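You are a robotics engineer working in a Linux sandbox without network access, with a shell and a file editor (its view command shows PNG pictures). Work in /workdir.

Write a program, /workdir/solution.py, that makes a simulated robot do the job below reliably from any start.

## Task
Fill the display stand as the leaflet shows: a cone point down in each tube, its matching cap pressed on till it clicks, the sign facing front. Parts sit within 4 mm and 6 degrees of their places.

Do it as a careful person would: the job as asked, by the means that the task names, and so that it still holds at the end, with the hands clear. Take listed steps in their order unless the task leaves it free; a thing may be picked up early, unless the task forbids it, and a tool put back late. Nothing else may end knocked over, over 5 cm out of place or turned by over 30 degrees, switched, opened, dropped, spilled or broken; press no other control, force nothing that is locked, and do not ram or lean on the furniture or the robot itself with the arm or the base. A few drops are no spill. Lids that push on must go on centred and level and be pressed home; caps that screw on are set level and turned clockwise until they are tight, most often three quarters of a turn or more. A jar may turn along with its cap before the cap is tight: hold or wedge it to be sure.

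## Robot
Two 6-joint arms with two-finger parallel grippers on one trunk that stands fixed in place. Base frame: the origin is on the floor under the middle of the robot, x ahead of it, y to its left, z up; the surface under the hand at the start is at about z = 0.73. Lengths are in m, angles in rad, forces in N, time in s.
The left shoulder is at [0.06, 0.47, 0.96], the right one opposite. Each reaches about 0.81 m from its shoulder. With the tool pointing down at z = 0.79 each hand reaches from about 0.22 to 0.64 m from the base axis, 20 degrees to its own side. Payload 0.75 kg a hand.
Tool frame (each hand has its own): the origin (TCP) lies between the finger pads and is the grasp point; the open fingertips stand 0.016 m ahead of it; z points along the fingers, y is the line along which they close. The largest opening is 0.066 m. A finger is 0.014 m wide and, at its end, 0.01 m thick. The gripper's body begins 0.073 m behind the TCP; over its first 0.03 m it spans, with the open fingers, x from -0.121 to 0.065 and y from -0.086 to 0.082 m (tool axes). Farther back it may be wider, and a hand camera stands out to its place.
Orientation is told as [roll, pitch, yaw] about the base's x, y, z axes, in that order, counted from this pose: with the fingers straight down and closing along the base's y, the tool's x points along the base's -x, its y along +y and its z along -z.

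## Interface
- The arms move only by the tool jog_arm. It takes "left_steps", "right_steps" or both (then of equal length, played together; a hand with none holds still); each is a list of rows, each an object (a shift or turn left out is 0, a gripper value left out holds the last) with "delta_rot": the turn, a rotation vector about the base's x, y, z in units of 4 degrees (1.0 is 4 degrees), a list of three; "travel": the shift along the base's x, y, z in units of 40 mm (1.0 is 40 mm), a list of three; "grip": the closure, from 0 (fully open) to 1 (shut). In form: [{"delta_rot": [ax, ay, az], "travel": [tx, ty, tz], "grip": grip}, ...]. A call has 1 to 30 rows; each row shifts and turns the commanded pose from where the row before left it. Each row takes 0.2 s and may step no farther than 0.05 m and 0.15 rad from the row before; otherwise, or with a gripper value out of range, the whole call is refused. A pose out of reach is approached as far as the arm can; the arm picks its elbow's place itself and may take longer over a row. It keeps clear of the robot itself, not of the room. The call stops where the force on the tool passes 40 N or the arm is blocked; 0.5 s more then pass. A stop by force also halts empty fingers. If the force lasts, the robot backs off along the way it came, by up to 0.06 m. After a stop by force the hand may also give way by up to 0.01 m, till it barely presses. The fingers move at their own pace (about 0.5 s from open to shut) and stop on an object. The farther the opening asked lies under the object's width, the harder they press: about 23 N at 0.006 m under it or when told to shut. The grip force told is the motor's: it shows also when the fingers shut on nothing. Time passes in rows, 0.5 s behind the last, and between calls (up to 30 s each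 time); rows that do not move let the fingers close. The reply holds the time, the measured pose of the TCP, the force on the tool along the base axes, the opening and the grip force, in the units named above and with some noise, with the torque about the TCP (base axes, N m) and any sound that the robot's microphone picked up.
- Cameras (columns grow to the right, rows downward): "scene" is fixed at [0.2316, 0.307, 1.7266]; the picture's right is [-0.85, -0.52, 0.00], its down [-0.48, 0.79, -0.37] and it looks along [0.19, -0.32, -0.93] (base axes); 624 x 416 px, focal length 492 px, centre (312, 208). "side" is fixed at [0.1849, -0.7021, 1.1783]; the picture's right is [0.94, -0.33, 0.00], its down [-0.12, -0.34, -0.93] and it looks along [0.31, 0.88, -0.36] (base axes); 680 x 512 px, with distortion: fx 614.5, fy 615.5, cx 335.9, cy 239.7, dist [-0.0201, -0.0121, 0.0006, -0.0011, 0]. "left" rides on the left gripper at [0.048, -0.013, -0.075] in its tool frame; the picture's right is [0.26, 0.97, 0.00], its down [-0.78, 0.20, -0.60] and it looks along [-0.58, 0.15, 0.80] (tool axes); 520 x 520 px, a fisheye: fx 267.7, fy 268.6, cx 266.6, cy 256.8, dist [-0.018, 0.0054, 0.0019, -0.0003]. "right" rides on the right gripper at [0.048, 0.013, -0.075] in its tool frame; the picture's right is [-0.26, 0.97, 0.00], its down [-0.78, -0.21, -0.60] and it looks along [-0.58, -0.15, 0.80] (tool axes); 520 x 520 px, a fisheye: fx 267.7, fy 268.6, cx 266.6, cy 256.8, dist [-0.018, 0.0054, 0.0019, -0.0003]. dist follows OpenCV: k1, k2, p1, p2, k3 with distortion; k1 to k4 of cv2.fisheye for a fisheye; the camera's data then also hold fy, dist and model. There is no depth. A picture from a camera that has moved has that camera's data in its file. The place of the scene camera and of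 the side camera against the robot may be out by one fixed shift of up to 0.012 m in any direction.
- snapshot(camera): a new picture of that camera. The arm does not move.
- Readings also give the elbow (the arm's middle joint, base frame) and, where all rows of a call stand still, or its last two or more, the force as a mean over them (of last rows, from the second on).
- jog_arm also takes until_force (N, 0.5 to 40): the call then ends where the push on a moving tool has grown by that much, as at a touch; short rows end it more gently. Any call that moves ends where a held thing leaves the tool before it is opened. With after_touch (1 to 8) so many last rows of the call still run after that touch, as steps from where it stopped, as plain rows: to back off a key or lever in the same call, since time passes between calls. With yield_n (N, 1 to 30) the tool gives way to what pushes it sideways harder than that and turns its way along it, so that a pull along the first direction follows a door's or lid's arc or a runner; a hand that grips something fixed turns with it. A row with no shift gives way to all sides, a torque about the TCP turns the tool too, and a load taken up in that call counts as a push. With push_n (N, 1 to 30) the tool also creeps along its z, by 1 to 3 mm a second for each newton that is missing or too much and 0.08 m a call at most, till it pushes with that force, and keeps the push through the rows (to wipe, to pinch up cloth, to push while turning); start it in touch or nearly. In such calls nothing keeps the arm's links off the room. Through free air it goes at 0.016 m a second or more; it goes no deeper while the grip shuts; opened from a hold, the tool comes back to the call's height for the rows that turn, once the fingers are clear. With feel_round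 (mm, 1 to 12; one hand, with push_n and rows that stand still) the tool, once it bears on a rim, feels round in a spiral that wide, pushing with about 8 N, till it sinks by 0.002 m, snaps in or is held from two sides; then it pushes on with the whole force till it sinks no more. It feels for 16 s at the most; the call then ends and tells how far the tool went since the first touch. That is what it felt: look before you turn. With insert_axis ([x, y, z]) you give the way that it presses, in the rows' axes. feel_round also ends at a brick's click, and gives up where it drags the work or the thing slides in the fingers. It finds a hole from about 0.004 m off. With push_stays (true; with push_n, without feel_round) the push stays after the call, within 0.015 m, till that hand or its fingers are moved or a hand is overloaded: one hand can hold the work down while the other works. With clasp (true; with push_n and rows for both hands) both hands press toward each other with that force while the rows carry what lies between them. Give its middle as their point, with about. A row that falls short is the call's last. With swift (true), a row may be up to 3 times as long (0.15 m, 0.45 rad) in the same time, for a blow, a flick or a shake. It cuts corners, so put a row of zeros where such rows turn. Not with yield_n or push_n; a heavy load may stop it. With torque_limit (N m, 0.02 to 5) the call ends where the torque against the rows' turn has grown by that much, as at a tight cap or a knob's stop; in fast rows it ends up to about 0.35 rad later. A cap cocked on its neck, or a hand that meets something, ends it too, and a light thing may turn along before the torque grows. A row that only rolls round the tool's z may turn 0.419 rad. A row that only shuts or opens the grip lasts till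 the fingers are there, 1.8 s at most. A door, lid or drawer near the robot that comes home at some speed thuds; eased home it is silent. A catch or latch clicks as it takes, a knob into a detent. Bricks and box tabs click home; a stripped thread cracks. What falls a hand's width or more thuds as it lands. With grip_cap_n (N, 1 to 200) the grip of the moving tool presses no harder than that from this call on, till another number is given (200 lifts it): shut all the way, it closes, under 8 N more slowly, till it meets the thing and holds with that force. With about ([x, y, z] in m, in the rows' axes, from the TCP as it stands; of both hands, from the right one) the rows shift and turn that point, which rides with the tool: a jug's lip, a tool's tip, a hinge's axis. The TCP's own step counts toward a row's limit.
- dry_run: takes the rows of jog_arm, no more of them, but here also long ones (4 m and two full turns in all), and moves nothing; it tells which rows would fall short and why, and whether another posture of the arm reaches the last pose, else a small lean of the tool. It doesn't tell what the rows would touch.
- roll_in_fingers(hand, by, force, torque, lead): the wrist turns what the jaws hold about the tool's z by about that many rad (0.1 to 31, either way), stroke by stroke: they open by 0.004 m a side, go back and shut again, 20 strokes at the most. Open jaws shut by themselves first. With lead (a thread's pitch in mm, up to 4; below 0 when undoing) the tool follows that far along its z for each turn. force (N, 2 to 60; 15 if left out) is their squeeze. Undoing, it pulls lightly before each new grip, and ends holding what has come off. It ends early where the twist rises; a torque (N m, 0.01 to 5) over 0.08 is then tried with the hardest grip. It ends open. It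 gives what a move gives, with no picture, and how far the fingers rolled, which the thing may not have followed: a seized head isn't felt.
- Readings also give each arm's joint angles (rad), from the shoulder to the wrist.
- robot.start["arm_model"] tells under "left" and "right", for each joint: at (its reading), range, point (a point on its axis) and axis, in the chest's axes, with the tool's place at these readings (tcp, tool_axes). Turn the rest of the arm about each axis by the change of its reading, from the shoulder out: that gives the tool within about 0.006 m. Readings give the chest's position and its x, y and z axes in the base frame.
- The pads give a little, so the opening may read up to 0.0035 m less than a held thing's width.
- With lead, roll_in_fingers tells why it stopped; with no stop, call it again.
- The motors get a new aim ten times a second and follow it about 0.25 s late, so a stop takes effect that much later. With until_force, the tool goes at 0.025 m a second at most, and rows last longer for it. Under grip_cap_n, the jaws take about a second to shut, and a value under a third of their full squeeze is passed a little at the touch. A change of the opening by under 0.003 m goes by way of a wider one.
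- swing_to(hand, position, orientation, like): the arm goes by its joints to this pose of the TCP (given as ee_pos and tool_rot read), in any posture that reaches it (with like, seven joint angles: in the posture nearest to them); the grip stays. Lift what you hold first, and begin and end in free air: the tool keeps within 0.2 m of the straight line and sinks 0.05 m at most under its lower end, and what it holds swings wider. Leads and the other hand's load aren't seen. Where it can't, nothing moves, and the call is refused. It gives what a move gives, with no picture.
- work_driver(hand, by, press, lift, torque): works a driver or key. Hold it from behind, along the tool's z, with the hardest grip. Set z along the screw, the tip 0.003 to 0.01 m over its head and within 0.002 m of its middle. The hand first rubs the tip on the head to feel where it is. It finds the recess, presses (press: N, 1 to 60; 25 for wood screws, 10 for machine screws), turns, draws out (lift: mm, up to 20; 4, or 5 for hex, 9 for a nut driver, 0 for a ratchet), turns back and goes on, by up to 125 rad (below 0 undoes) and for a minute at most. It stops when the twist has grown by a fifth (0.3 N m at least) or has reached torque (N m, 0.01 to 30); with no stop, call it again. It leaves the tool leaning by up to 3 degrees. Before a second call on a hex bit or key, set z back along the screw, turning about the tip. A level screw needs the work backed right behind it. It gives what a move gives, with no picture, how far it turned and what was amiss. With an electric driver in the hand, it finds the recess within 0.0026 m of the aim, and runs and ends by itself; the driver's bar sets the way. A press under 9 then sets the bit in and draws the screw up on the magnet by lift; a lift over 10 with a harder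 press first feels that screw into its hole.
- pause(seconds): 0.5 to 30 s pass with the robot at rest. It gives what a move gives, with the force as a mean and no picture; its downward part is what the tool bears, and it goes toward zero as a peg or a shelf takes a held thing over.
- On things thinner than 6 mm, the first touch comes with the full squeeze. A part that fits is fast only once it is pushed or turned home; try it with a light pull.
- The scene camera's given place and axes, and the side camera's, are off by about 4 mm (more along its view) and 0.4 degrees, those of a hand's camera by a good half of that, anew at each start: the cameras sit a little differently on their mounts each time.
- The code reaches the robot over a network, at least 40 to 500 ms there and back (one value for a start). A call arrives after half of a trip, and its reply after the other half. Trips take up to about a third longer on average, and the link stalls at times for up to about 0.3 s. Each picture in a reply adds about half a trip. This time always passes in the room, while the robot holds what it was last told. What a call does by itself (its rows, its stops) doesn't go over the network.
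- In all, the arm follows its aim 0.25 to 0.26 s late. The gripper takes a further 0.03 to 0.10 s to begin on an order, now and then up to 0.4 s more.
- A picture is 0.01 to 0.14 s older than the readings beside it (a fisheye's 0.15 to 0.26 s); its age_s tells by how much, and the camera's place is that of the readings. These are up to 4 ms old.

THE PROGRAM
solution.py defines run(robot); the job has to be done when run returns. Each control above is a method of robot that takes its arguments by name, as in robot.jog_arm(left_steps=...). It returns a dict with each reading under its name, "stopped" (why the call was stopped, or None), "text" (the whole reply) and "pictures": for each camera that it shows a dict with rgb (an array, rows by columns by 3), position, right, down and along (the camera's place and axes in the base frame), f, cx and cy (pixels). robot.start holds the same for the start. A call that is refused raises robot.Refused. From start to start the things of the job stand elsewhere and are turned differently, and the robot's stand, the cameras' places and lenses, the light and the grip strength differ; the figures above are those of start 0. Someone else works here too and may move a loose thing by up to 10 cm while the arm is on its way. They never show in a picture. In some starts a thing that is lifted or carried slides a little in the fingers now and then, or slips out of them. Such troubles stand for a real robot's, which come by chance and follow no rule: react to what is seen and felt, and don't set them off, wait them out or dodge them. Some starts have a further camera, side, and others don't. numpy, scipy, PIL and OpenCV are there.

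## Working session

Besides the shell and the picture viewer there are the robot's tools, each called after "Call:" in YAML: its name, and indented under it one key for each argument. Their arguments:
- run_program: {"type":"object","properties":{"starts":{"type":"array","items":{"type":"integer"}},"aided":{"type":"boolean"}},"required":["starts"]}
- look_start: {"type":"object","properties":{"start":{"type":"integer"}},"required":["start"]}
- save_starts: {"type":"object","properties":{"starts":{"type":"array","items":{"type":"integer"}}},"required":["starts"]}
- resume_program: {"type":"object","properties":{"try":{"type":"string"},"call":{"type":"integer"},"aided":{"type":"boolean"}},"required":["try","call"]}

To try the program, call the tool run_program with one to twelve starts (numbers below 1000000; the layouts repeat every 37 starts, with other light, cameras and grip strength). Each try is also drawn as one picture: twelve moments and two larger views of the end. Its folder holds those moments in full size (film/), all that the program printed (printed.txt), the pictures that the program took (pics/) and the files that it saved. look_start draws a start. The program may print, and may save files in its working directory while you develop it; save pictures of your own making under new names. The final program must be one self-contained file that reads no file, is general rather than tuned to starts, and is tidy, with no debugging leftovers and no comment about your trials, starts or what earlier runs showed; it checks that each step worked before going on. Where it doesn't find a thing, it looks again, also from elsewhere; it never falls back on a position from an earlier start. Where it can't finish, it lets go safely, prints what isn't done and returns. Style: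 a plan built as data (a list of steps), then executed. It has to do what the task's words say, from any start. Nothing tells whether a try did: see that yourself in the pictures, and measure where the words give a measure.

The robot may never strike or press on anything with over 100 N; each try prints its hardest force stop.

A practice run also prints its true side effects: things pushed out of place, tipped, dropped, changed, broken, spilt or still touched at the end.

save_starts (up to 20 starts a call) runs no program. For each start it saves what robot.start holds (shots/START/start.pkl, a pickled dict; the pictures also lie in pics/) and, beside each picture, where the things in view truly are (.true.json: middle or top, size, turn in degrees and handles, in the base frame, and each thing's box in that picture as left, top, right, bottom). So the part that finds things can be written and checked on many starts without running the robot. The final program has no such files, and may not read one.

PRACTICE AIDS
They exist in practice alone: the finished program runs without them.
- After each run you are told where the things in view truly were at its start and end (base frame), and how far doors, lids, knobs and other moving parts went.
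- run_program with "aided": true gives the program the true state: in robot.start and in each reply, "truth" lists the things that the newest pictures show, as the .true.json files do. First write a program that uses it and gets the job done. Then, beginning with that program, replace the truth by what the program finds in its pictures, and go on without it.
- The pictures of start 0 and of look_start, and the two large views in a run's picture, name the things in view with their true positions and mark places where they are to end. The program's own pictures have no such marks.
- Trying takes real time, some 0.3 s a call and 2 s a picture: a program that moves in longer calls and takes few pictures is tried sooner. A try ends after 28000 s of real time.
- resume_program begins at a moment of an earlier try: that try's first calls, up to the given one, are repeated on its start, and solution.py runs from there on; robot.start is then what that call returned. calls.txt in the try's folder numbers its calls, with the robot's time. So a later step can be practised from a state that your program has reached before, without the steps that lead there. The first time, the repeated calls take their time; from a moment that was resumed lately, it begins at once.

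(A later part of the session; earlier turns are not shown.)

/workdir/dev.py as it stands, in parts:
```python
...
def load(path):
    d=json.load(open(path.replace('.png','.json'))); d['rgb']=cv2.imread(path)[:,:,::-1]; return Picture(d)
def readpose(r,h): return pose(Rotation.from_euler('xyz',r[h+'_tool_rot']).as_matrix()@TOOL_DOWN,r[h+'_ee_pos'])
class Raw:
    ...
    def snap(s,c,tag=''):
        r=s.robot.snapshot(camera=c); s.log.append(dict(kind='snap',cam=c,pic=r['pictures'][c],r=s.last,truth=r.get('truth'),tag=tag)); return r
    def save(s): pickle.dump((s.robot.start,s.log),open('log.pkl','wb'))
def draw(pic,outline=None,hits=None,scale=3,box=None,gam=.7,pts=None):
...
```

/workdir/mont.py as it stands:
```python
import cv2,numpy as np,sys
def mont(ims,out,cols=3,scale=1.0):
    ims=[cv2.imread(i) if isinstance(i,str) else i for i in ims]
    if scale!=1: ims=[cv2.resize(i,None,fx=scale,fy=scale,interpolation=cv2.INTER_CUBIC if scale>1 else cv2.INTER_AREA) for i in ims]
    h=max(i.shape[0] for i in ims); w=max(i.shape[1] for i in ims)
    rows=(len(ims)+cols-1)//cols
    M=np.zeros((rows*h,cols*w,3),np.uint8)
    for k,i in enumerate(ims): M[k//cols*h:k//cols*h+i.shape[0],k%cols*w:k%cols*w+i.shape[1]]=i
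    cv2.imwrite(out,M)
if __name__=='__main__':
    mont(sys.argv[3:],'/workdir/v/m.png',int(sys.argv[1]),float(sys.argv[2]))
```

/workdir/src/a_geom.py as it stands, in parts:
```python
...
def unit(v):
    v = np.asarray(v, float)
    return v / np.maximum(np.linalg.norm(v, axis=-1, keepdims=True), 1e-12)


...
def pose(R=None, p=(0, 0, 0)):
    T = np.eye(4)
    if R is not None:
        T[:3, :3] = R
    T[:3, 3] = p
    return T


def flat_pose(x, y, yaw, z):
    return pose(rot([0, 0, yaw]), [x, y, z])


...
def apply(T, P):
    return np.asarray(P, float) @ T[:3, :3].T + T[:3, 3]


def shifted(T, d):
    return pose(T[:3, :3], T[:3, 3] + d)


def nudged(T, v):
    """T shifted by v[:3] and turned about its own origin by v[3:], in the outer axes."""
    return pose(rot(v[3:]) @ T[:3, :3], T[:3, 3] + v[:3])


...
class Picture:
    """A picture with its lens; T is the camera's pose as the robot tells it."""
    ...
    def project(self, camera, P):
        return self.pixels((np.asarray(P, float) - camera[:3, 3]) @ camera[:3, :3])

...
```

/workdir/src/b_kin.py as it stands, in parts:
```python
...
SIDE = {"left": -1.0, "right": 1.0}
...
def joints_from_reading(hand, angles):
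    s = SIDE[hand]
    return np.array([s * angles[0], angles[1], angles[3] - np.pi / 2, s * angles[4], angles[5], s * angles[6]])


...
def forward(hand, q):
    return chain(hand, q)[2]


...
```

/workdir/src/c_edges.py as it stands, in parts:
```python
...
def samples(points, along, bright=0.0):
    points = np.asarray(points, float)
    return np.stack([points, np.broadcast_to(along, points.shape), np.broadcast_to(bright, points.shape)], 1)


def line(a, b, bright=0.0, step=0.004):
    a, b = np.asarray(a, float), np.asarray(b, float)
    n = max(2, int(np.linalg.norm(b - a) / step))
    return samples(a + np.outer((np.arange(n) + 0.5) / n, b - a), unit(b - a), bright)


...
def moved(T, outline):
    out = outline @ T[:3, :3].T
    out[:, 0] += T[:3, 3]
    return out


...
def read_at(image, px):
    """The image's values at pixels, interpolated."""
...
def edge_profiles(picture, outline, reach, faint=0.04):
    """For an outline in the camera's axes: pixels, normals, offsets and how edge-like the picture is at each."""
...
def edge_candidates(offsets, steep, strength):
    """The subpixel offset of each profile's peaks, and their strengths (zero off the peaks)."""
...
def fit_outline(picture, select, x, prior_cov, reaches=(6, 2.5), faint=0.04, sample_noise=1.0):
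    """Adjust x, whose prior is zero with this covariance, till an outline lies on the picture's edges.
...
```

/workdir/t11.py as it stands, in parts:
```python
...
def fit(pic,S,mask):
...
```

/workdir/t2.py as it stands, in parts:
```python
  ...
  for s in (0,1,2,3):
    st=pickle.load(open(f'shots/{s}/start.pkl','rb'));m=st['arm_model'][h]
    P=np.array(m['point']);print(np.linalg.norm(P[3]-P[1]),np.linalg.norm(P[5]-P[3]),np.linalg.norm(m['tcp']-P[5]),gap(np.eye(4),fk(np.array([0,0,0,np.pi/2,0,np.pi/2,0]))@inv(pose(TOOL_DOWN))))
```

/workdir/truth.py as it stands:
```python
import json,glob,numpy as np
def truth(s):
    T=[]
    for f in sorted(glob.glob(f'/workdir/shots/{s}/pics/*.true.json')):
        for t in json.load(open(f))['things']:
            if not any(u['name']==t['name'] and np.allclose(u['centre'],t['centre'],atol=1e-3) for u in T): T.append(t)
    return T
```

View /workdir/v/m.png

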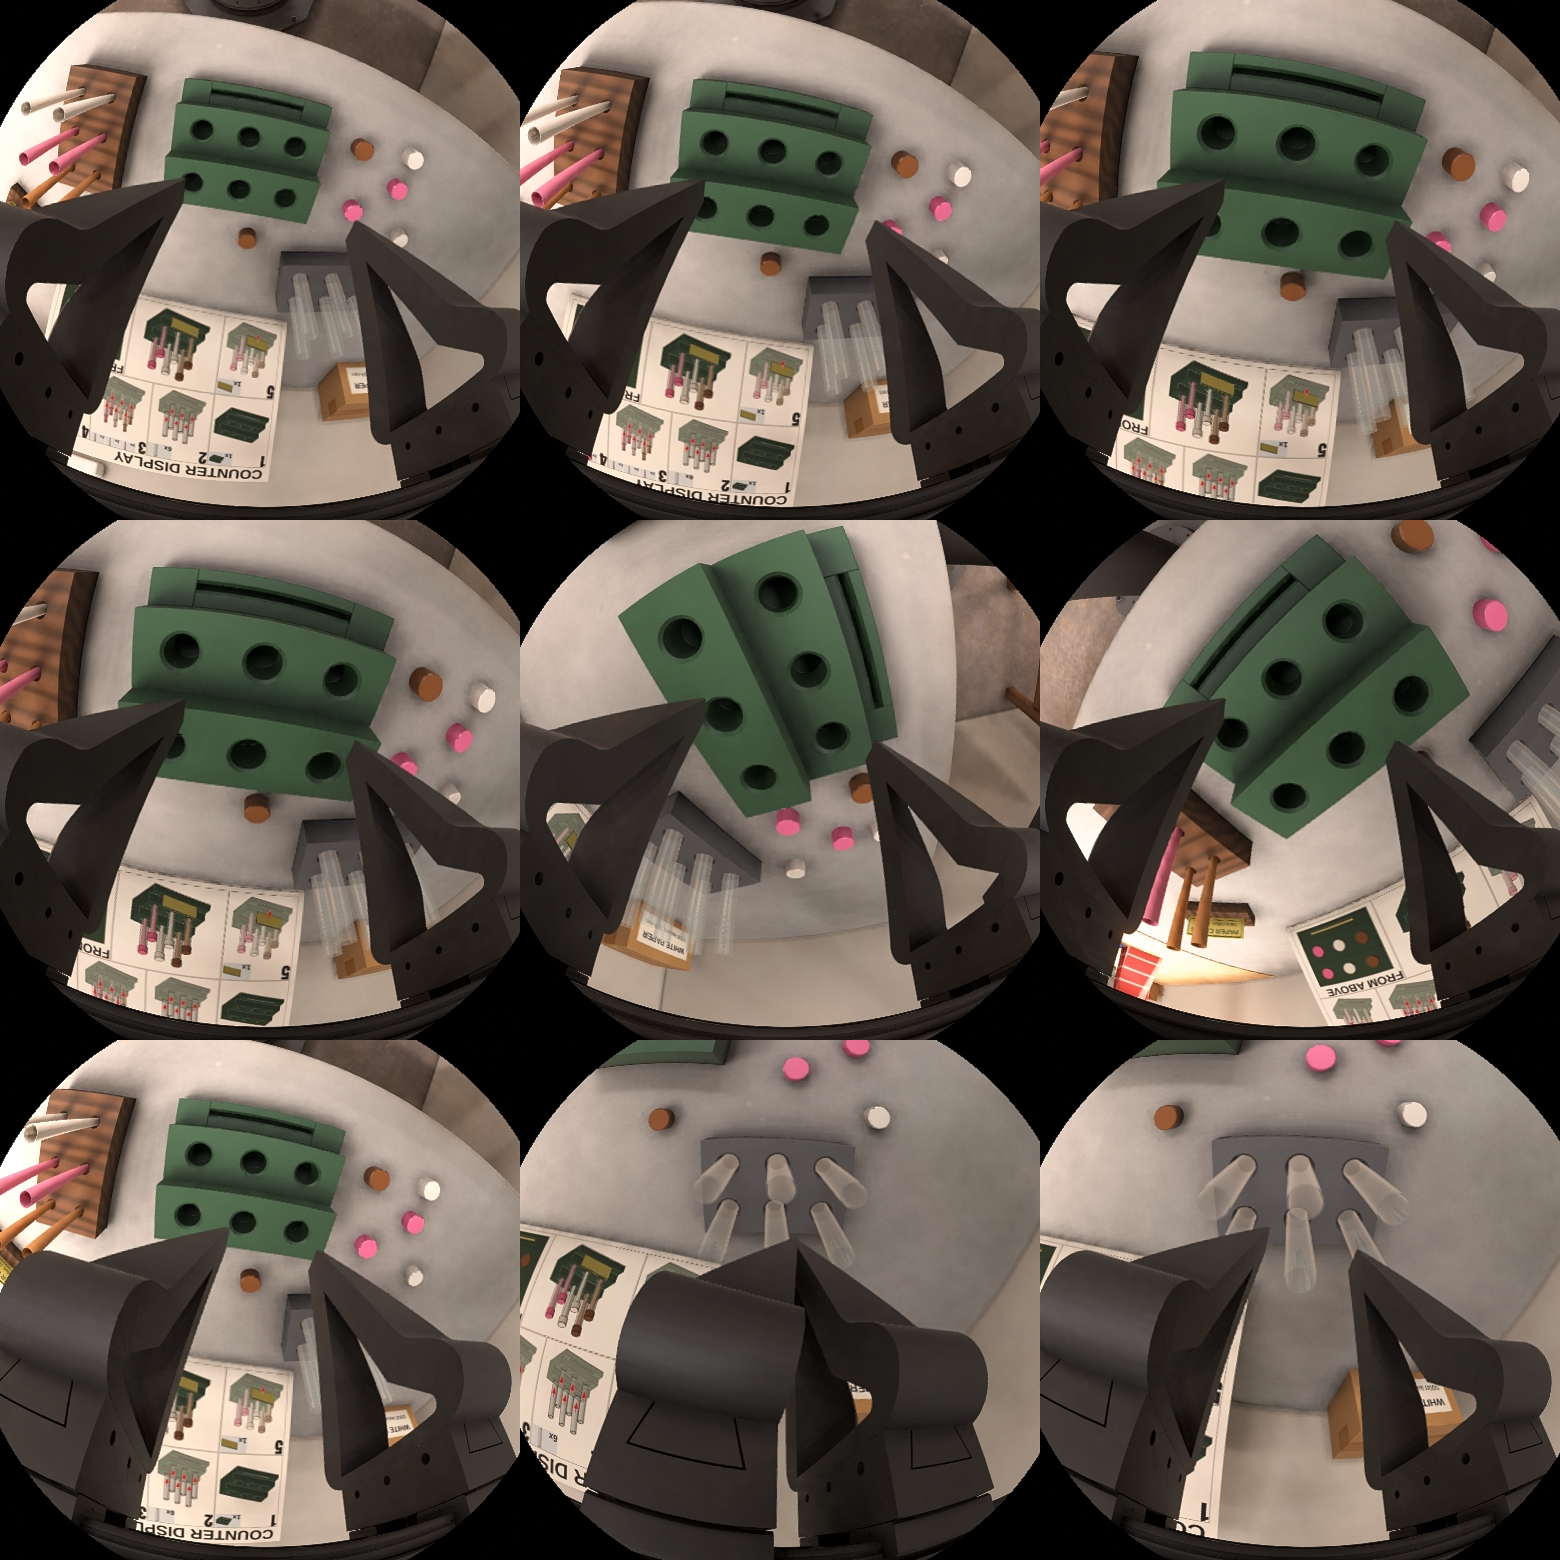

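```bash
cd /workdir && cat > t15.py <<'E'
from dev import *
st,L=pickle.load(open('runs/007_start0/log.pkl','rb'))
S=[e for e in L if e['kind']=='snap' and e['cam']!='side']
ims=[]
for e in S:
    h=e['cam']; print(h,e['r'][h+'_grip_width'])
for k in (0,2,4,6,8,10):
    im=S[k]['pic']['rgb'][:,:,::-1]; im=(255*(im/255.)**.5).astype(np.uint8)
    ims.append(im)
mont(ims,'v/m.png',3,1.15)
E
python t15.py
```

```text
left 0.0659
left 0.0499
left 0.033
left 0.0201
left 0.0101
left 0.0
right 0.0656
right 0.0499
right 0.0328
right 0.02
right 0.0099
right 0.0002
```

View /workdir/v/m.png

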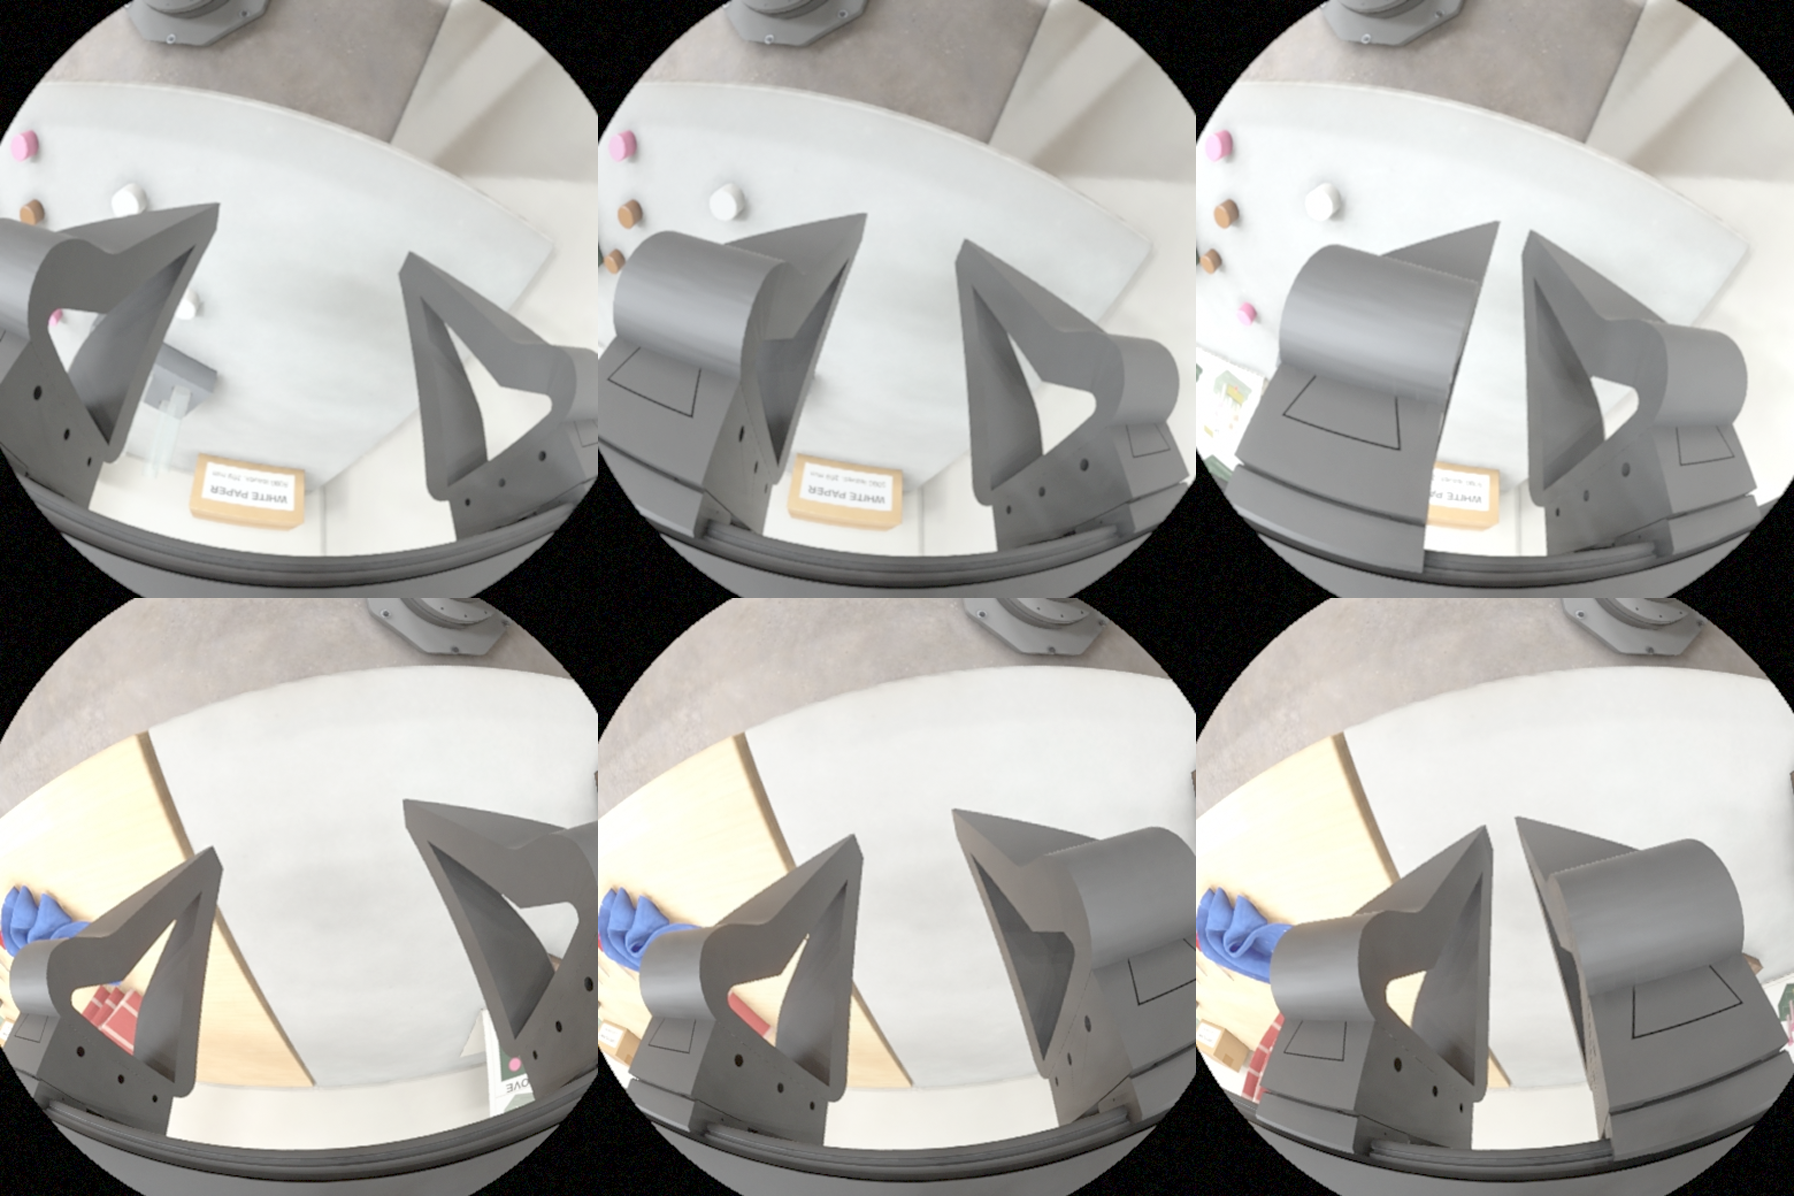

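```bash
cd /workdir && cat > t16.py <<'E'
from dev import *
from c_edges import *
MOUNT={'left':pose(rot([-0.544,-0.4185,1.264]),[0.0475,-0.0129,-0.0758]),'right':pose(rot([-0.448,-0.5825,1.759]),[0.0477,0.0121,-0.0752])}
st,L=pickle.load(open('runs/007_start0/log.pkl','rb'))
S=[e for e in L if e['kind']=='snap' and e['cam']!='side']
def ln(a,b,n,br=0.): a=np.array(a,float);b=np.array(b,float); return samples(a+np.outer((np.arange(n)+.5)/n,b-a),unit(b-a),br)
def edges(g,w,h):
    xa,xb,t0,t1,g0,g1,xc=g; zt=.016; E=[]
    for s in (-1,1):
        y=lambda t:s*(w/2+t)
        eye=MOUNT[h][:3,3]
        if s*eye[1]<w/2-.003:
            E+=[ln((-xa,y(g0),zt),(-xb,y(g1),-.04),24,np.array([0,-s,0.])),ln((-xa*.8,y(g0),zt),(xa*.8,y(g0),zt),5,np.array([0,-s,0.]))]
        E+=[ln((xa,y(t0),zt),(xc,y(t1),-.012),16,np.array([0,s,0.]))]
    return np.concatenate(E)
g=np.array([.004,.0235,.001,.0145,0,0,.0135]); m={h:np.zeros(6) for h in SIDE}
def cam(h,v): return nudged(MOUNT[h],v)
for reach in (14,10,6,4,3,2,2):
    obs=[]
    for e in S:
        h=e['cam']; p=Picture(e['pic']); w=e['r'][h+'_grip_width']
        if w<.005: continue
        o=moved(inv(cam(h,m[h])),edges(g,w,h)); px,n,*pr=edge_profiles(p,o,reach,.1); f,s=edge_candidates(*pr)
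        obs.append((h,p,w,px+n*f[:,:1],n,s[:,0]))
    def res(v):
        R=[]
        for h,p,w,t,n,s in obs:
            mm=v[7:13] if h=='left' else v[13:]
            R.append(((p.project(cam(h,mm),edges(v[:7],w,h)[:,0])-t)*n).sum(1)*s)
        return np.concatenate(R+[v[7:]/np.tile([.002]*3+[.004]*3,2)*.5,v[4:5]/.001])
    r=optimize.least_squares(res,np.r_[g,m['left'],m['right']],loss='cauchy',f_scale=reach/4,x_scale=.001)
    g=r.x[:7]; m={'left':r.x[7:13],'right':r.x[13:]}; print(reach,np.median(abs(r.fun)).round(2),(r.x*1000).round(1))
ims=[]
for k in (0,2,3,6,8,9):
    e=S[k];h=e['cam']; p=Picture(e['pic']); w=e['r'][h+'_grip_width']
    ims.append(draw(p,moved(inv(cam(h,m[h])),edges(g,w,h)),scale=2,box=(110,150,410,400),gam=.5))
mont(ims,'v/m.png',3)
E
python t16.py
```

```text
14 0.2 [ 4.9 25.5  0.6 13.   0.3  5.8 10.4 -4.5 -0.7 -0.1  5.1 -1.6  2.4 -5.2 -0.7 -0.9  1.   2.5  6.2]
10 0.08 [ 4.8 25.1  1.9 14.1 -0.1  5.6 10.5 -4.5 -1.1  0.3  4.  -1.8 -3.2 -4.6 -0.8 -0.8  2.5 -1.1  1.8]
6 0.07 [ 4.8 25.1  2.  14.2 -0.1  5.6 10.5 -4.6 -1.2  0.3  3.6 -1.5 -3.6 -4.7 -0.8 -0.8  2.7 -0.7  1.7]
4 0.07 [ 4.8 25.2  2.  14.2 -0.1  5.6 10.5 -4.7 -1.3  0.4  3.3 -1.2 -3.9 -4.8 -0.8 -0.7  2.7 -0.3  1.5]
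3 0.07 [ 4.8 25.3  1.9 14.3 -0.1  5.6 10.4 -4.7 -1.3  0.4  3.2 -0.9 -3.9 -4.8 -0.8 -0.7  2.8 -0.1  1.5]
2 0.07 [ 4.8 25.3  1.9 14.3 -0.1  5.6 10.4 -4.7 -1.3  0.4  3.2 -0.7 -3.9 -4.8 -0.8 -0.7  2.8  0.1  1.5]
2 0.07 [ 4.8 25.3  1.9 14.3 -0.1  5.6 10.4 -4.7 -1.3  0.4  3.2 -0.7 -3.9 -4.8 -0.8 -0.7  2.8  0.1  1.5]
```

View /workdir/v/m.png

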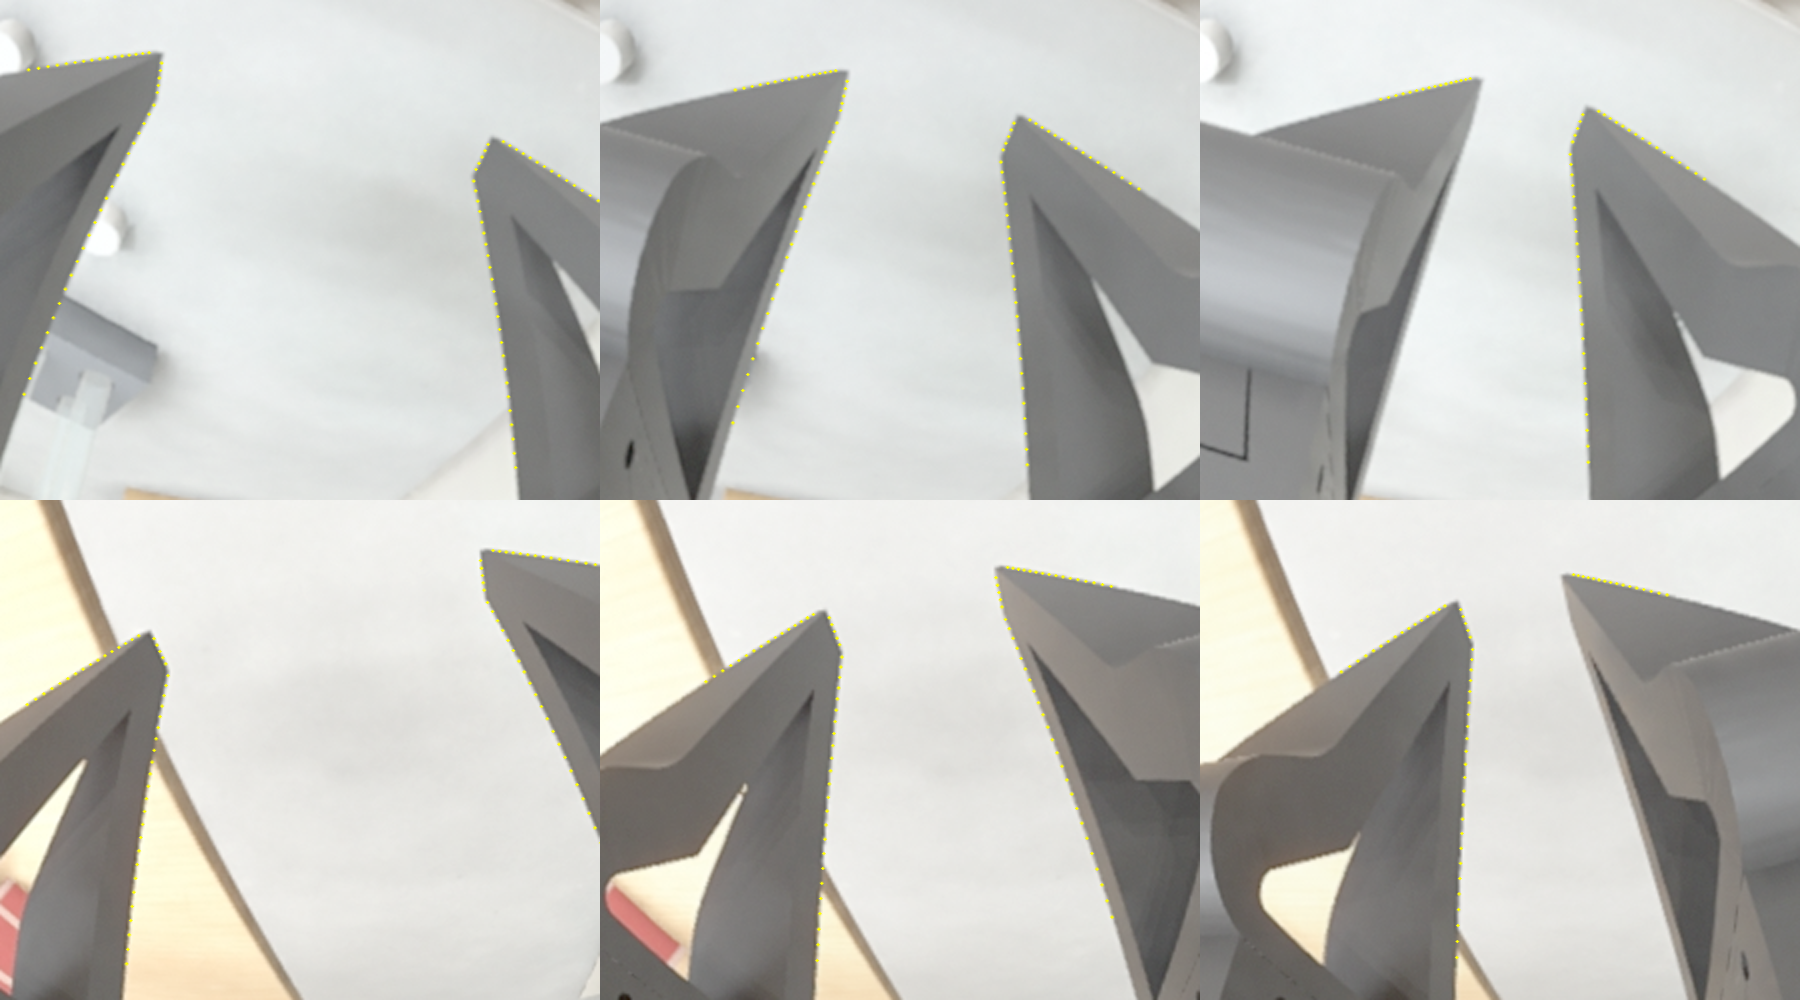

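```bash
cd /workdir && cat > t17.py <<'E'
from dev import *
from c_edges import *
src=open('t16.py').read().split("g=np.array([.004")[0]; exec(src)
g=np.array([4.8,25.3,1.9,14.3,-.1,5.6,10.4])/1000
for h in SIDE:
    X=[];M=[]
    for s in range(37):
        st=pickle.load(open(f'shots/{s}/start.pkl','rb')); p=Picture(st['pictures'][h]); w=st[h+'_grip_width']
        E=edges(g,w,h); M0=shifted(MOUNT[h],[-.0047,0,0]); Ms=inv(readpose(st,h))@p.T; M.append(gap(MOUNT[h],Ms))
        f=fit_outline(p,lambda x:lambda x:moved(inv(nudged(M0,x)),E),np.zeros(6),np.diag([.003]*3+[.005]*3)**2,(20,10,4,2),faint=.1,sample_noise=.5)
        X.append(np.r_[f.x*1000,f.share,w*1000])
    X=np.array(X); ok=X[:,6]>.75; print(h,ok.sum(),X[ok].mean(0).round(2),X[ok].std(0).round(2)); print(np.sqrt(np.diag(f.cov))*1000, np.mean(M,0)*1000,np.std(M,0)*1000)
    print(X[:12].round(1))
E
python t17.py
```

```text
left 36 [ 1.19  0.23  0.87 -1.76  0.43 -0.54  0.92 66.01] [2.19 1.59 2.13 1.92 1.79 2.21 0.06 0.15]
[0.1899 0.2708 0.2503 2.2578 2.7979 1.8285] [0.2926 0.1805 0.0453 0.3068 0.5629 0.1288] [0.4197 0.4828 0.1906 0.8308 0.8604 1.1201]
[[ 0.1 -1.2 -0.1  4.7 -0.7 -4.   0.8 65.9]
 [-1.8 -0.5  2.3 -2.5  0.4 -1.5  0.9 66. ]
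 [ 2.4  0.5  0.4 -3.7  3.  -5.   0.9 66. ]
 [ 1.6 -0.3 -1.  -2.3 -0.7 -0.2  1.  66.4]
 [ 2.4 -2.8 -1.6 -2.6  2.3  0.3  0.8 66.1]
 [-4.   1.1  4.4  1.   1.1  0.1  0.9 66.1]
 [ 0.1 -0.5  2.9 -3.3 -2.  -0.   1.  66. ]
 [ 4.8 -3.5  0.1 -3.1 -2.8  1.7  1.  65.9]
 [ 2.2 -1.6 -0.8 -4.8  0.5  0.5  0.9 66.1]
 [-1.5  2.6  1.  -4.3 -2.5  1.4  0.9 65.9]
 [ 1.4  1.5  2.9 -1.4  1.7 -1.8  0.9 66. ]
 [ 1.6  1.4 -0.9 -2.7  0.3 -2.   0.9 65.9]]
right 36 [ 0.65  0.95  0.51  0.69  0.11  2.55  0.89 65.99] [1.45 1.27 2.24 1.58 2.08 2.35 0.06 0.15]
[0.1946 0.2778 0.2476 2.2167 2.786  2.1628] [-0.0211  0.403   0.042  -0.1051  0.0487  0.2666] [0.5791 0.4818 0.2724 0.9355 1.1475 1.0358]
[[ 0.1 -0.8 -1.3  1.5 -0.3  1.6  0.9 66. ]
 [ 1.4  0.8  1.2  2.3  0.4 -0.6  0.9 65.7]
 [-2.6  0.5  3.6 -1.5 -2.3  4.3  1.  65.9]
 [ 1.2  0.6  2.9  0.5  0.8  4.9  0.9 66. ]
 [ 0.4 -0.7  1.4 -0.2  2.4  1.6  0.9 66. ]
 [ 1.  -0.1 -4.   1.3 -1.8  3.9  0.9 66.1]
 [ 1.1 -1.9  1.1  2.1  2.   2.7  0.9 65.9]
 [ 1.2  2.6  0.7 -0.  -2.4  3.4  0.9 66.1]
 [ 1.   0.1 -3.5  4.1  2.4 -4.2  0.9 66.3]
 [-0.4  1.1 -0.5 -0.   2.9  5.8  0.9 66. ]
 [-0.4 -0.1  3.2  1.   3.9 -0.9  1.  66. ]
 [ 0.5  1.6  1.1 -2.6 -1.5  4.5  1.  65.8]]
```

```bash
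cd /workdir && cat > t18.py <<'E'
from dev import *
MOUNT={'left':pose(rot([-0.544,-0.4185,1.264]),[0.0475,-0.0129,-0.0758]),'right':pose(rot([-0.448,-0.5825,1.759]),[0.0477,0.0121,-0.0752])}
for s in (11,4):
  st,L=pickle.load(open(f'runs/005_start{s}/log.pkl','rb'))
  for h in SIDE:
    E=[e for e in L if e['kind']=='snap' and e['cam']==h]
    A=[];B=[];C=[]
    for e in E:
        F=forward(h,joints_from_reading(h,e['r'][h+'_joint angles'])); R=readpose(e['r'],h); P=Picture(e['pic']).T@inv(MOUNT[h])
        A.append(gap(np.eye(4),inv(F)@R));B.append(gap(np.eye(4),inv(F)@P));C.append(gap(np.eye(4),inv(R)@P))
    for n,v in (('fk-read',A),('fk-pic',B),('read-pic',C)): print(s,h,n,(np.mean(v,0)*1000).round(2),(np.std(v,0)*1000).round(2))
print(E[0]['r']['text']); print({k:v for k,v in E[0]['pic'].items() if k!='rgb'})
st,L=pickle.load(open('runs/007_start0/log.pkl','rb'))
for e in L:
    if e['kind']=='snap' and e['cam']=='left': print(e['r']['left_ee_pos'],e['r']['left_tool_rot'],e['r']['left_joint angles'],e['pic']['position'],e['pic']['along'])
E
python t18.py
```

```text
11 left fk-read [ 0.13  0.08 -0.1  -0.14 -0.69 -0.66] [0.33 0.39 0.3  1.04 0.99 1.01]
11 left fk-pic [-0.16 -0.18 -0.12 -0.28 -1.01 -0.16] [0.43 0.28 0.34 0.94 1.03 0.91]
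11 left read-pic [-0.29 -0.26 -0.02 -0.14 -0.32  0.5 ] [0.41 0.28 0.22 0.84 0.98 0.66]
11 right fk-read [ 0.13  0.04 -0.2  -0.17 -0.67  0.39] [0.34 0.4  0.39 1.14 0.89 1.05]
11 right fk-pic [ 0.17 -0.   -0.2   0.2  -0.95  0.85] [0.59 0.47 0.5  1.02 1.01 0.82]
11 right read-pic [ 0.05 -0.04 -0.    0.36 -0.28  0.46] [0.58 0.28 0.31 0.71 0.71 0.65]
4 left fk-read [ 0.16  0.07 -0.21 -0.17 -0.82 -0.91] [0.31 0.35 0.32 0.88 1.03 1.03]
4 left fk-pic [ 0.38  0.03 -0.19 -0.23 -0.24 -2.54] [0.54 0.51 0.37 0.85 0.99 0.81]
4 left read-pic [ 0.21 -0.05  0.03 -0.07  0.59 -1.64] [0.5  0.29 0.19 0.76 0.67 0.64]
4 right fk-read [ 0.14  0.02 -0.27 -0.03 -0.92  0.69] [0.36 0.42 0.36 1.16 0.87 1.04]
4 right fk-pic [ 0.33  0.39 -0.31 -1.08 -1.07 -0.95] [0.54 0.73 0.37 0.97 0.74 0.86]
4 right read-pic [ 0.2   0.37 -0.04 -1.05 -0.15 -1.65] [0.42 0.44 0.2  0.79 0.66 0.63]
t: 202.6
left_ee_pos: [0.2828, 0.4201, 1.0344]
left_tool_rot: [-0.011, 0.005, -0.005]
left_force: [7.0, -2.4, 2.8]
left_mean force: [7.65, -2.15, 1.98]
left_moment: [0.04, -0.19, -0.01]
left_grip_width: 0.0661
left_gripper_force: 0.1
left_joint angles: [0.211, -0.426, 0.0, 2.077, 0.012, 1.496, 0.204]
left_elbow: [-0.0118, 0.4844, 1.2598]
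right_ee_pos: [0.3265, -0.0357, 0.9501]
right_tool_rot: [-0.01, -0.45, -0.449]
right_force: [-5.3, -15.8, -2.6]
right_mean force: [-4.72, -12.42, -2.24]
right_moment: [0.28, 0.05, 0.13]
right_grip_width: 0.066
right_gripper_force: 0.0
right_joint angles: [1.19, 0.579, 0.0, 1.154, -0.45, 1.464, 1.703]
right_elbow: [0.1379, -0.2726, 1.1772]
right joints allow a turn about the tool's z of: [1.222, -4.712]
chest position: [-0.0, 0.0, 0.9601]
chest axes: [[1.0, 0.0, 0.0], [0.0, 1.0, 0.0], [0.0, 0.0, 1.0]]
{'position': array([0.2644, 0.0085, 0.9969]), 'right': array([0.6302, 0.7696, 0.1025]), 'down': array([ 0.3088, -0.3695,  0.8764]), 'along': array([ 0.7123, -0.5207, -0.4706]), 'f': 267.7, 'cx': 266.6, 'cy': 256.8, 'fy': 268.6, 'dist': array([-0.018 ,  0.0054,  0.0019, -0.0003]), 'model': 'fisheye', 'age_s': 0.158}
[0.3299, 0.4387, 0.8549] [0.007, 0.01, 0.002] [0.119, -0.012, 0.0, 2.339, -0.007, 0.826, 0.126] [0.2834 0.4249 0.9309] [ 0.5668  0.1584 -0.8084]
[0.3299, 0.4394, 0.8547] [0.01, 0.01, 0.003] [0.119, -0.01, 0.0, 2.339, -0.012, 0.826, 0.131] [0.2837 0.4256 0.9306] [ 0.5671  0.1619 -0.8075]
[0.3297, 0.4388, 0.8545] [0.005, 0.012, 0.002] [0.117, -0.01, 0.0, 2.34, -0.005, 0.826, 0.122] [0.2837 0.4254 0.9307] [ 0.5664  0.157  -0.809 ]
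[0.3299, 0.4398, 0.8544] [0.009, 0.012, 0.004] [0.117, -0.01, 0.0, 2.34, -0.01, 0.826, 0.127] [0.2836 0.4259 0.9306] [ 0.5664  0.1607 -0.8083]
[0.3299, 0.4401, 0.8544] [0.009, 0.012, 0.004] [0.117, -0.01, 0.0, 2.339, -0.01, 0.826, 0.127] [0.2837 0.4262 0.9306] [ 0.5662  0.1609 -0.8084]
[0.3299, 0.4398, 0.8544] [0.009, 0.012, 0.005] [0.117, -0.01, 0.0, 2.339, -0.009, 0.826, 0.127] [0.2837 0.4259 0.9306] [ 0.5658  0.1603 -0.8088]
```

```bash
cd /workdir
cat t12.py | head -40; cat > t19.py <<'E'
from dev import *
from truth import truth
import t11
from c_edges import *
st,L=pickle.load(open('runs/004_start6/log.pkl','rb')) if False else (None,None)
T=truth(6); t=[t for t in T if 'stand' in t['name']][0]; S=flat_pose(*t['centre'][:2],np.radians(t['yaw']),.73)
ims=[]
for n,name,z in (('072','cone',.76),('067','tube',.76)):
    p=load(f'runs/004_start6/pics/{n}_left.png'); f,o,k=t11.fit(p,S,np.zeros((520,520),np.float32)); C=nudged(p.T,f.x); print(f.share,f.x)
    P=np.array([u['centre'] for u in T if name in u['name']]); yaw=[u['yaw'] for u in T if name in u['name']][0]
    B=flat_pose(*P.mean(0)[:2],np.radians(yaw),.73); print(apply(inv(B),P))
    for z in (.75,.76,.77):
        u,v=np.meshgrid(np.arange(-100,100,.4)/1000,np.arange(100,-100,-.4)/1000)
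        im=read_at(p.rgb,p.project(C,apply(B,np.dstack([u,v,u*0+z-.73]))))[:,:,::-1].copy()
        for a in range(0,500,50): cv2.line(im,(a,0),(a,500),(255,255,0),1); cv2.line(im,(0,a),(500,a),(255,255,0),1)
        ims.append(im)
mont(ims,'v/m.png',3)
E
python t19.py
```

```text
from t11 import *
import copy
ALL=[d for d in pickle.load(open('calib.pkl','rb')) if d['share']>.78]
def run(D,free,useslot=False):
  g=np.r_[G0,0,0,0,0]; g[7]=.010; g[8]=.0015
  D=copy.deepcopy(D)
  for d in D:
    d['c0']=d['pic'].centre.copy(); d['f0']=d['pic'].focal.copy(); d['d0']=d['pic'].dist.copy()
    if not useslot: d['keep'][-44:]=False
  def px_of(d,x,E,k):
    p=d['pic']; p.centre=d['c0']+k[:2]*268; p.focal=d['f0']*(1+k[2]); p.dist=d['d0']+[k[3],0,0,0]
    return p.pixels(apply(inv(nudged(p.T,x))@d['S'],E[d['keep'],0]))
  for it in range(5):
    E=stand(g[:13])[0]; dE=[stand(g[:13]+1e-5*e)[0] for e in np.eye(13)]
    H=np.diag([1e3 if i in free else 1e16 for i in range(17)]);b=np.zeros(17);parts=[];allr=[]
    for d in D:
        p0=px_of(d,d['x'],E,g[13:])
        pic=d['pic']; o=moved(inv(nudged(pic.T,d['x']))@d['S'],E[d['keep']])
        px,n,*pr=edge_profiles(pic,o,2.5); f,s=edge_candidates(*pr)
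        w=s*np.exp(-.5*(f/.8)**2); t=w.sum(1); aim=(w*f).sum(1)/np.maximum(t,1e-9); t=t/(t+.25)
        A=np.column_stack([((px_of(d,d['x']+1e-5*e,E,g[13:])-p0)*n).sum(1)/1e-5 for e in np.eye(6)])
        B=np.column_stack([((px_of(d,d['x'],e,g[13:])-p0)*n).sum(1)/1e-5 for e in dE]+[((px_of(d,d['x'],E,g[13:]+1e-5*e)-p0)*n).sum(1)/1e-5 for e in np.eye(4)])
        Ai=np.linalg.inv((A.T*t)@A); AB=(A.T*t)@B; Ar=(A.T*t)@aim
        H+=(B.T*t)@B-AB.T@Ai@AB; b+=(B.T*t)@aim-AB.T@Ai@Ar; parts.append((Ai,AB,Ar)); allr.append(aim[t>.5])
    dg=np.linalg.solve(H,b); g+=dg
    for d,(Ai,AB,Ar) in zip(D,parts): d['x']=d['x']+Ai@(Ar-AB@dg); d['cov']=Ai
  print(np.concatenate(allr).std().round(3),(g[:13]*1000).round(2),g[13:15]*268,g[15:])
  return D
if __name__=='__main__':
  out=[]
  for s in (11,4,33):
    for h in SIDE:
        D=[d for d in ALL if d['s']==s and d['h']==h]
        run(D,[7,8,13,14,15,16]); out+=run(D,[7,8])
  run(out,range(13),True)
  pickle.dump(out,open('calib2.pkl','wb'))
0.949748743718593 [-0.003  -0.002  -0.0074  0.0417 -0.0569  0.0116]
[[-0.0193  0.0454  0.062 ]
 [-0.0187 -0.0454  0.062 ]
 [-0.019   0.      0.062 ]
 [ 0.0191  0.0448  0.062 ]
 [ 0.0186 -0.0452  0.062 ]
 [ 0.0193  0.0004  0.062 ]]
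0.8823529411764706 [ 0.0003 -0.0018 -0.0056  0.048  -0.0399  0.0032]
[[-0.0457 -0.0233  0.065 ]
 [ 0.0006 -0.0227  0.065 ]
 [ 0.0457 -0.0229  0.065 ]
 [-0.0463  0.023   0.065 ]
 [-0.0002  0.0226  0.065 ]
 [ 0.0461  0.0232  0.065 ]]
```

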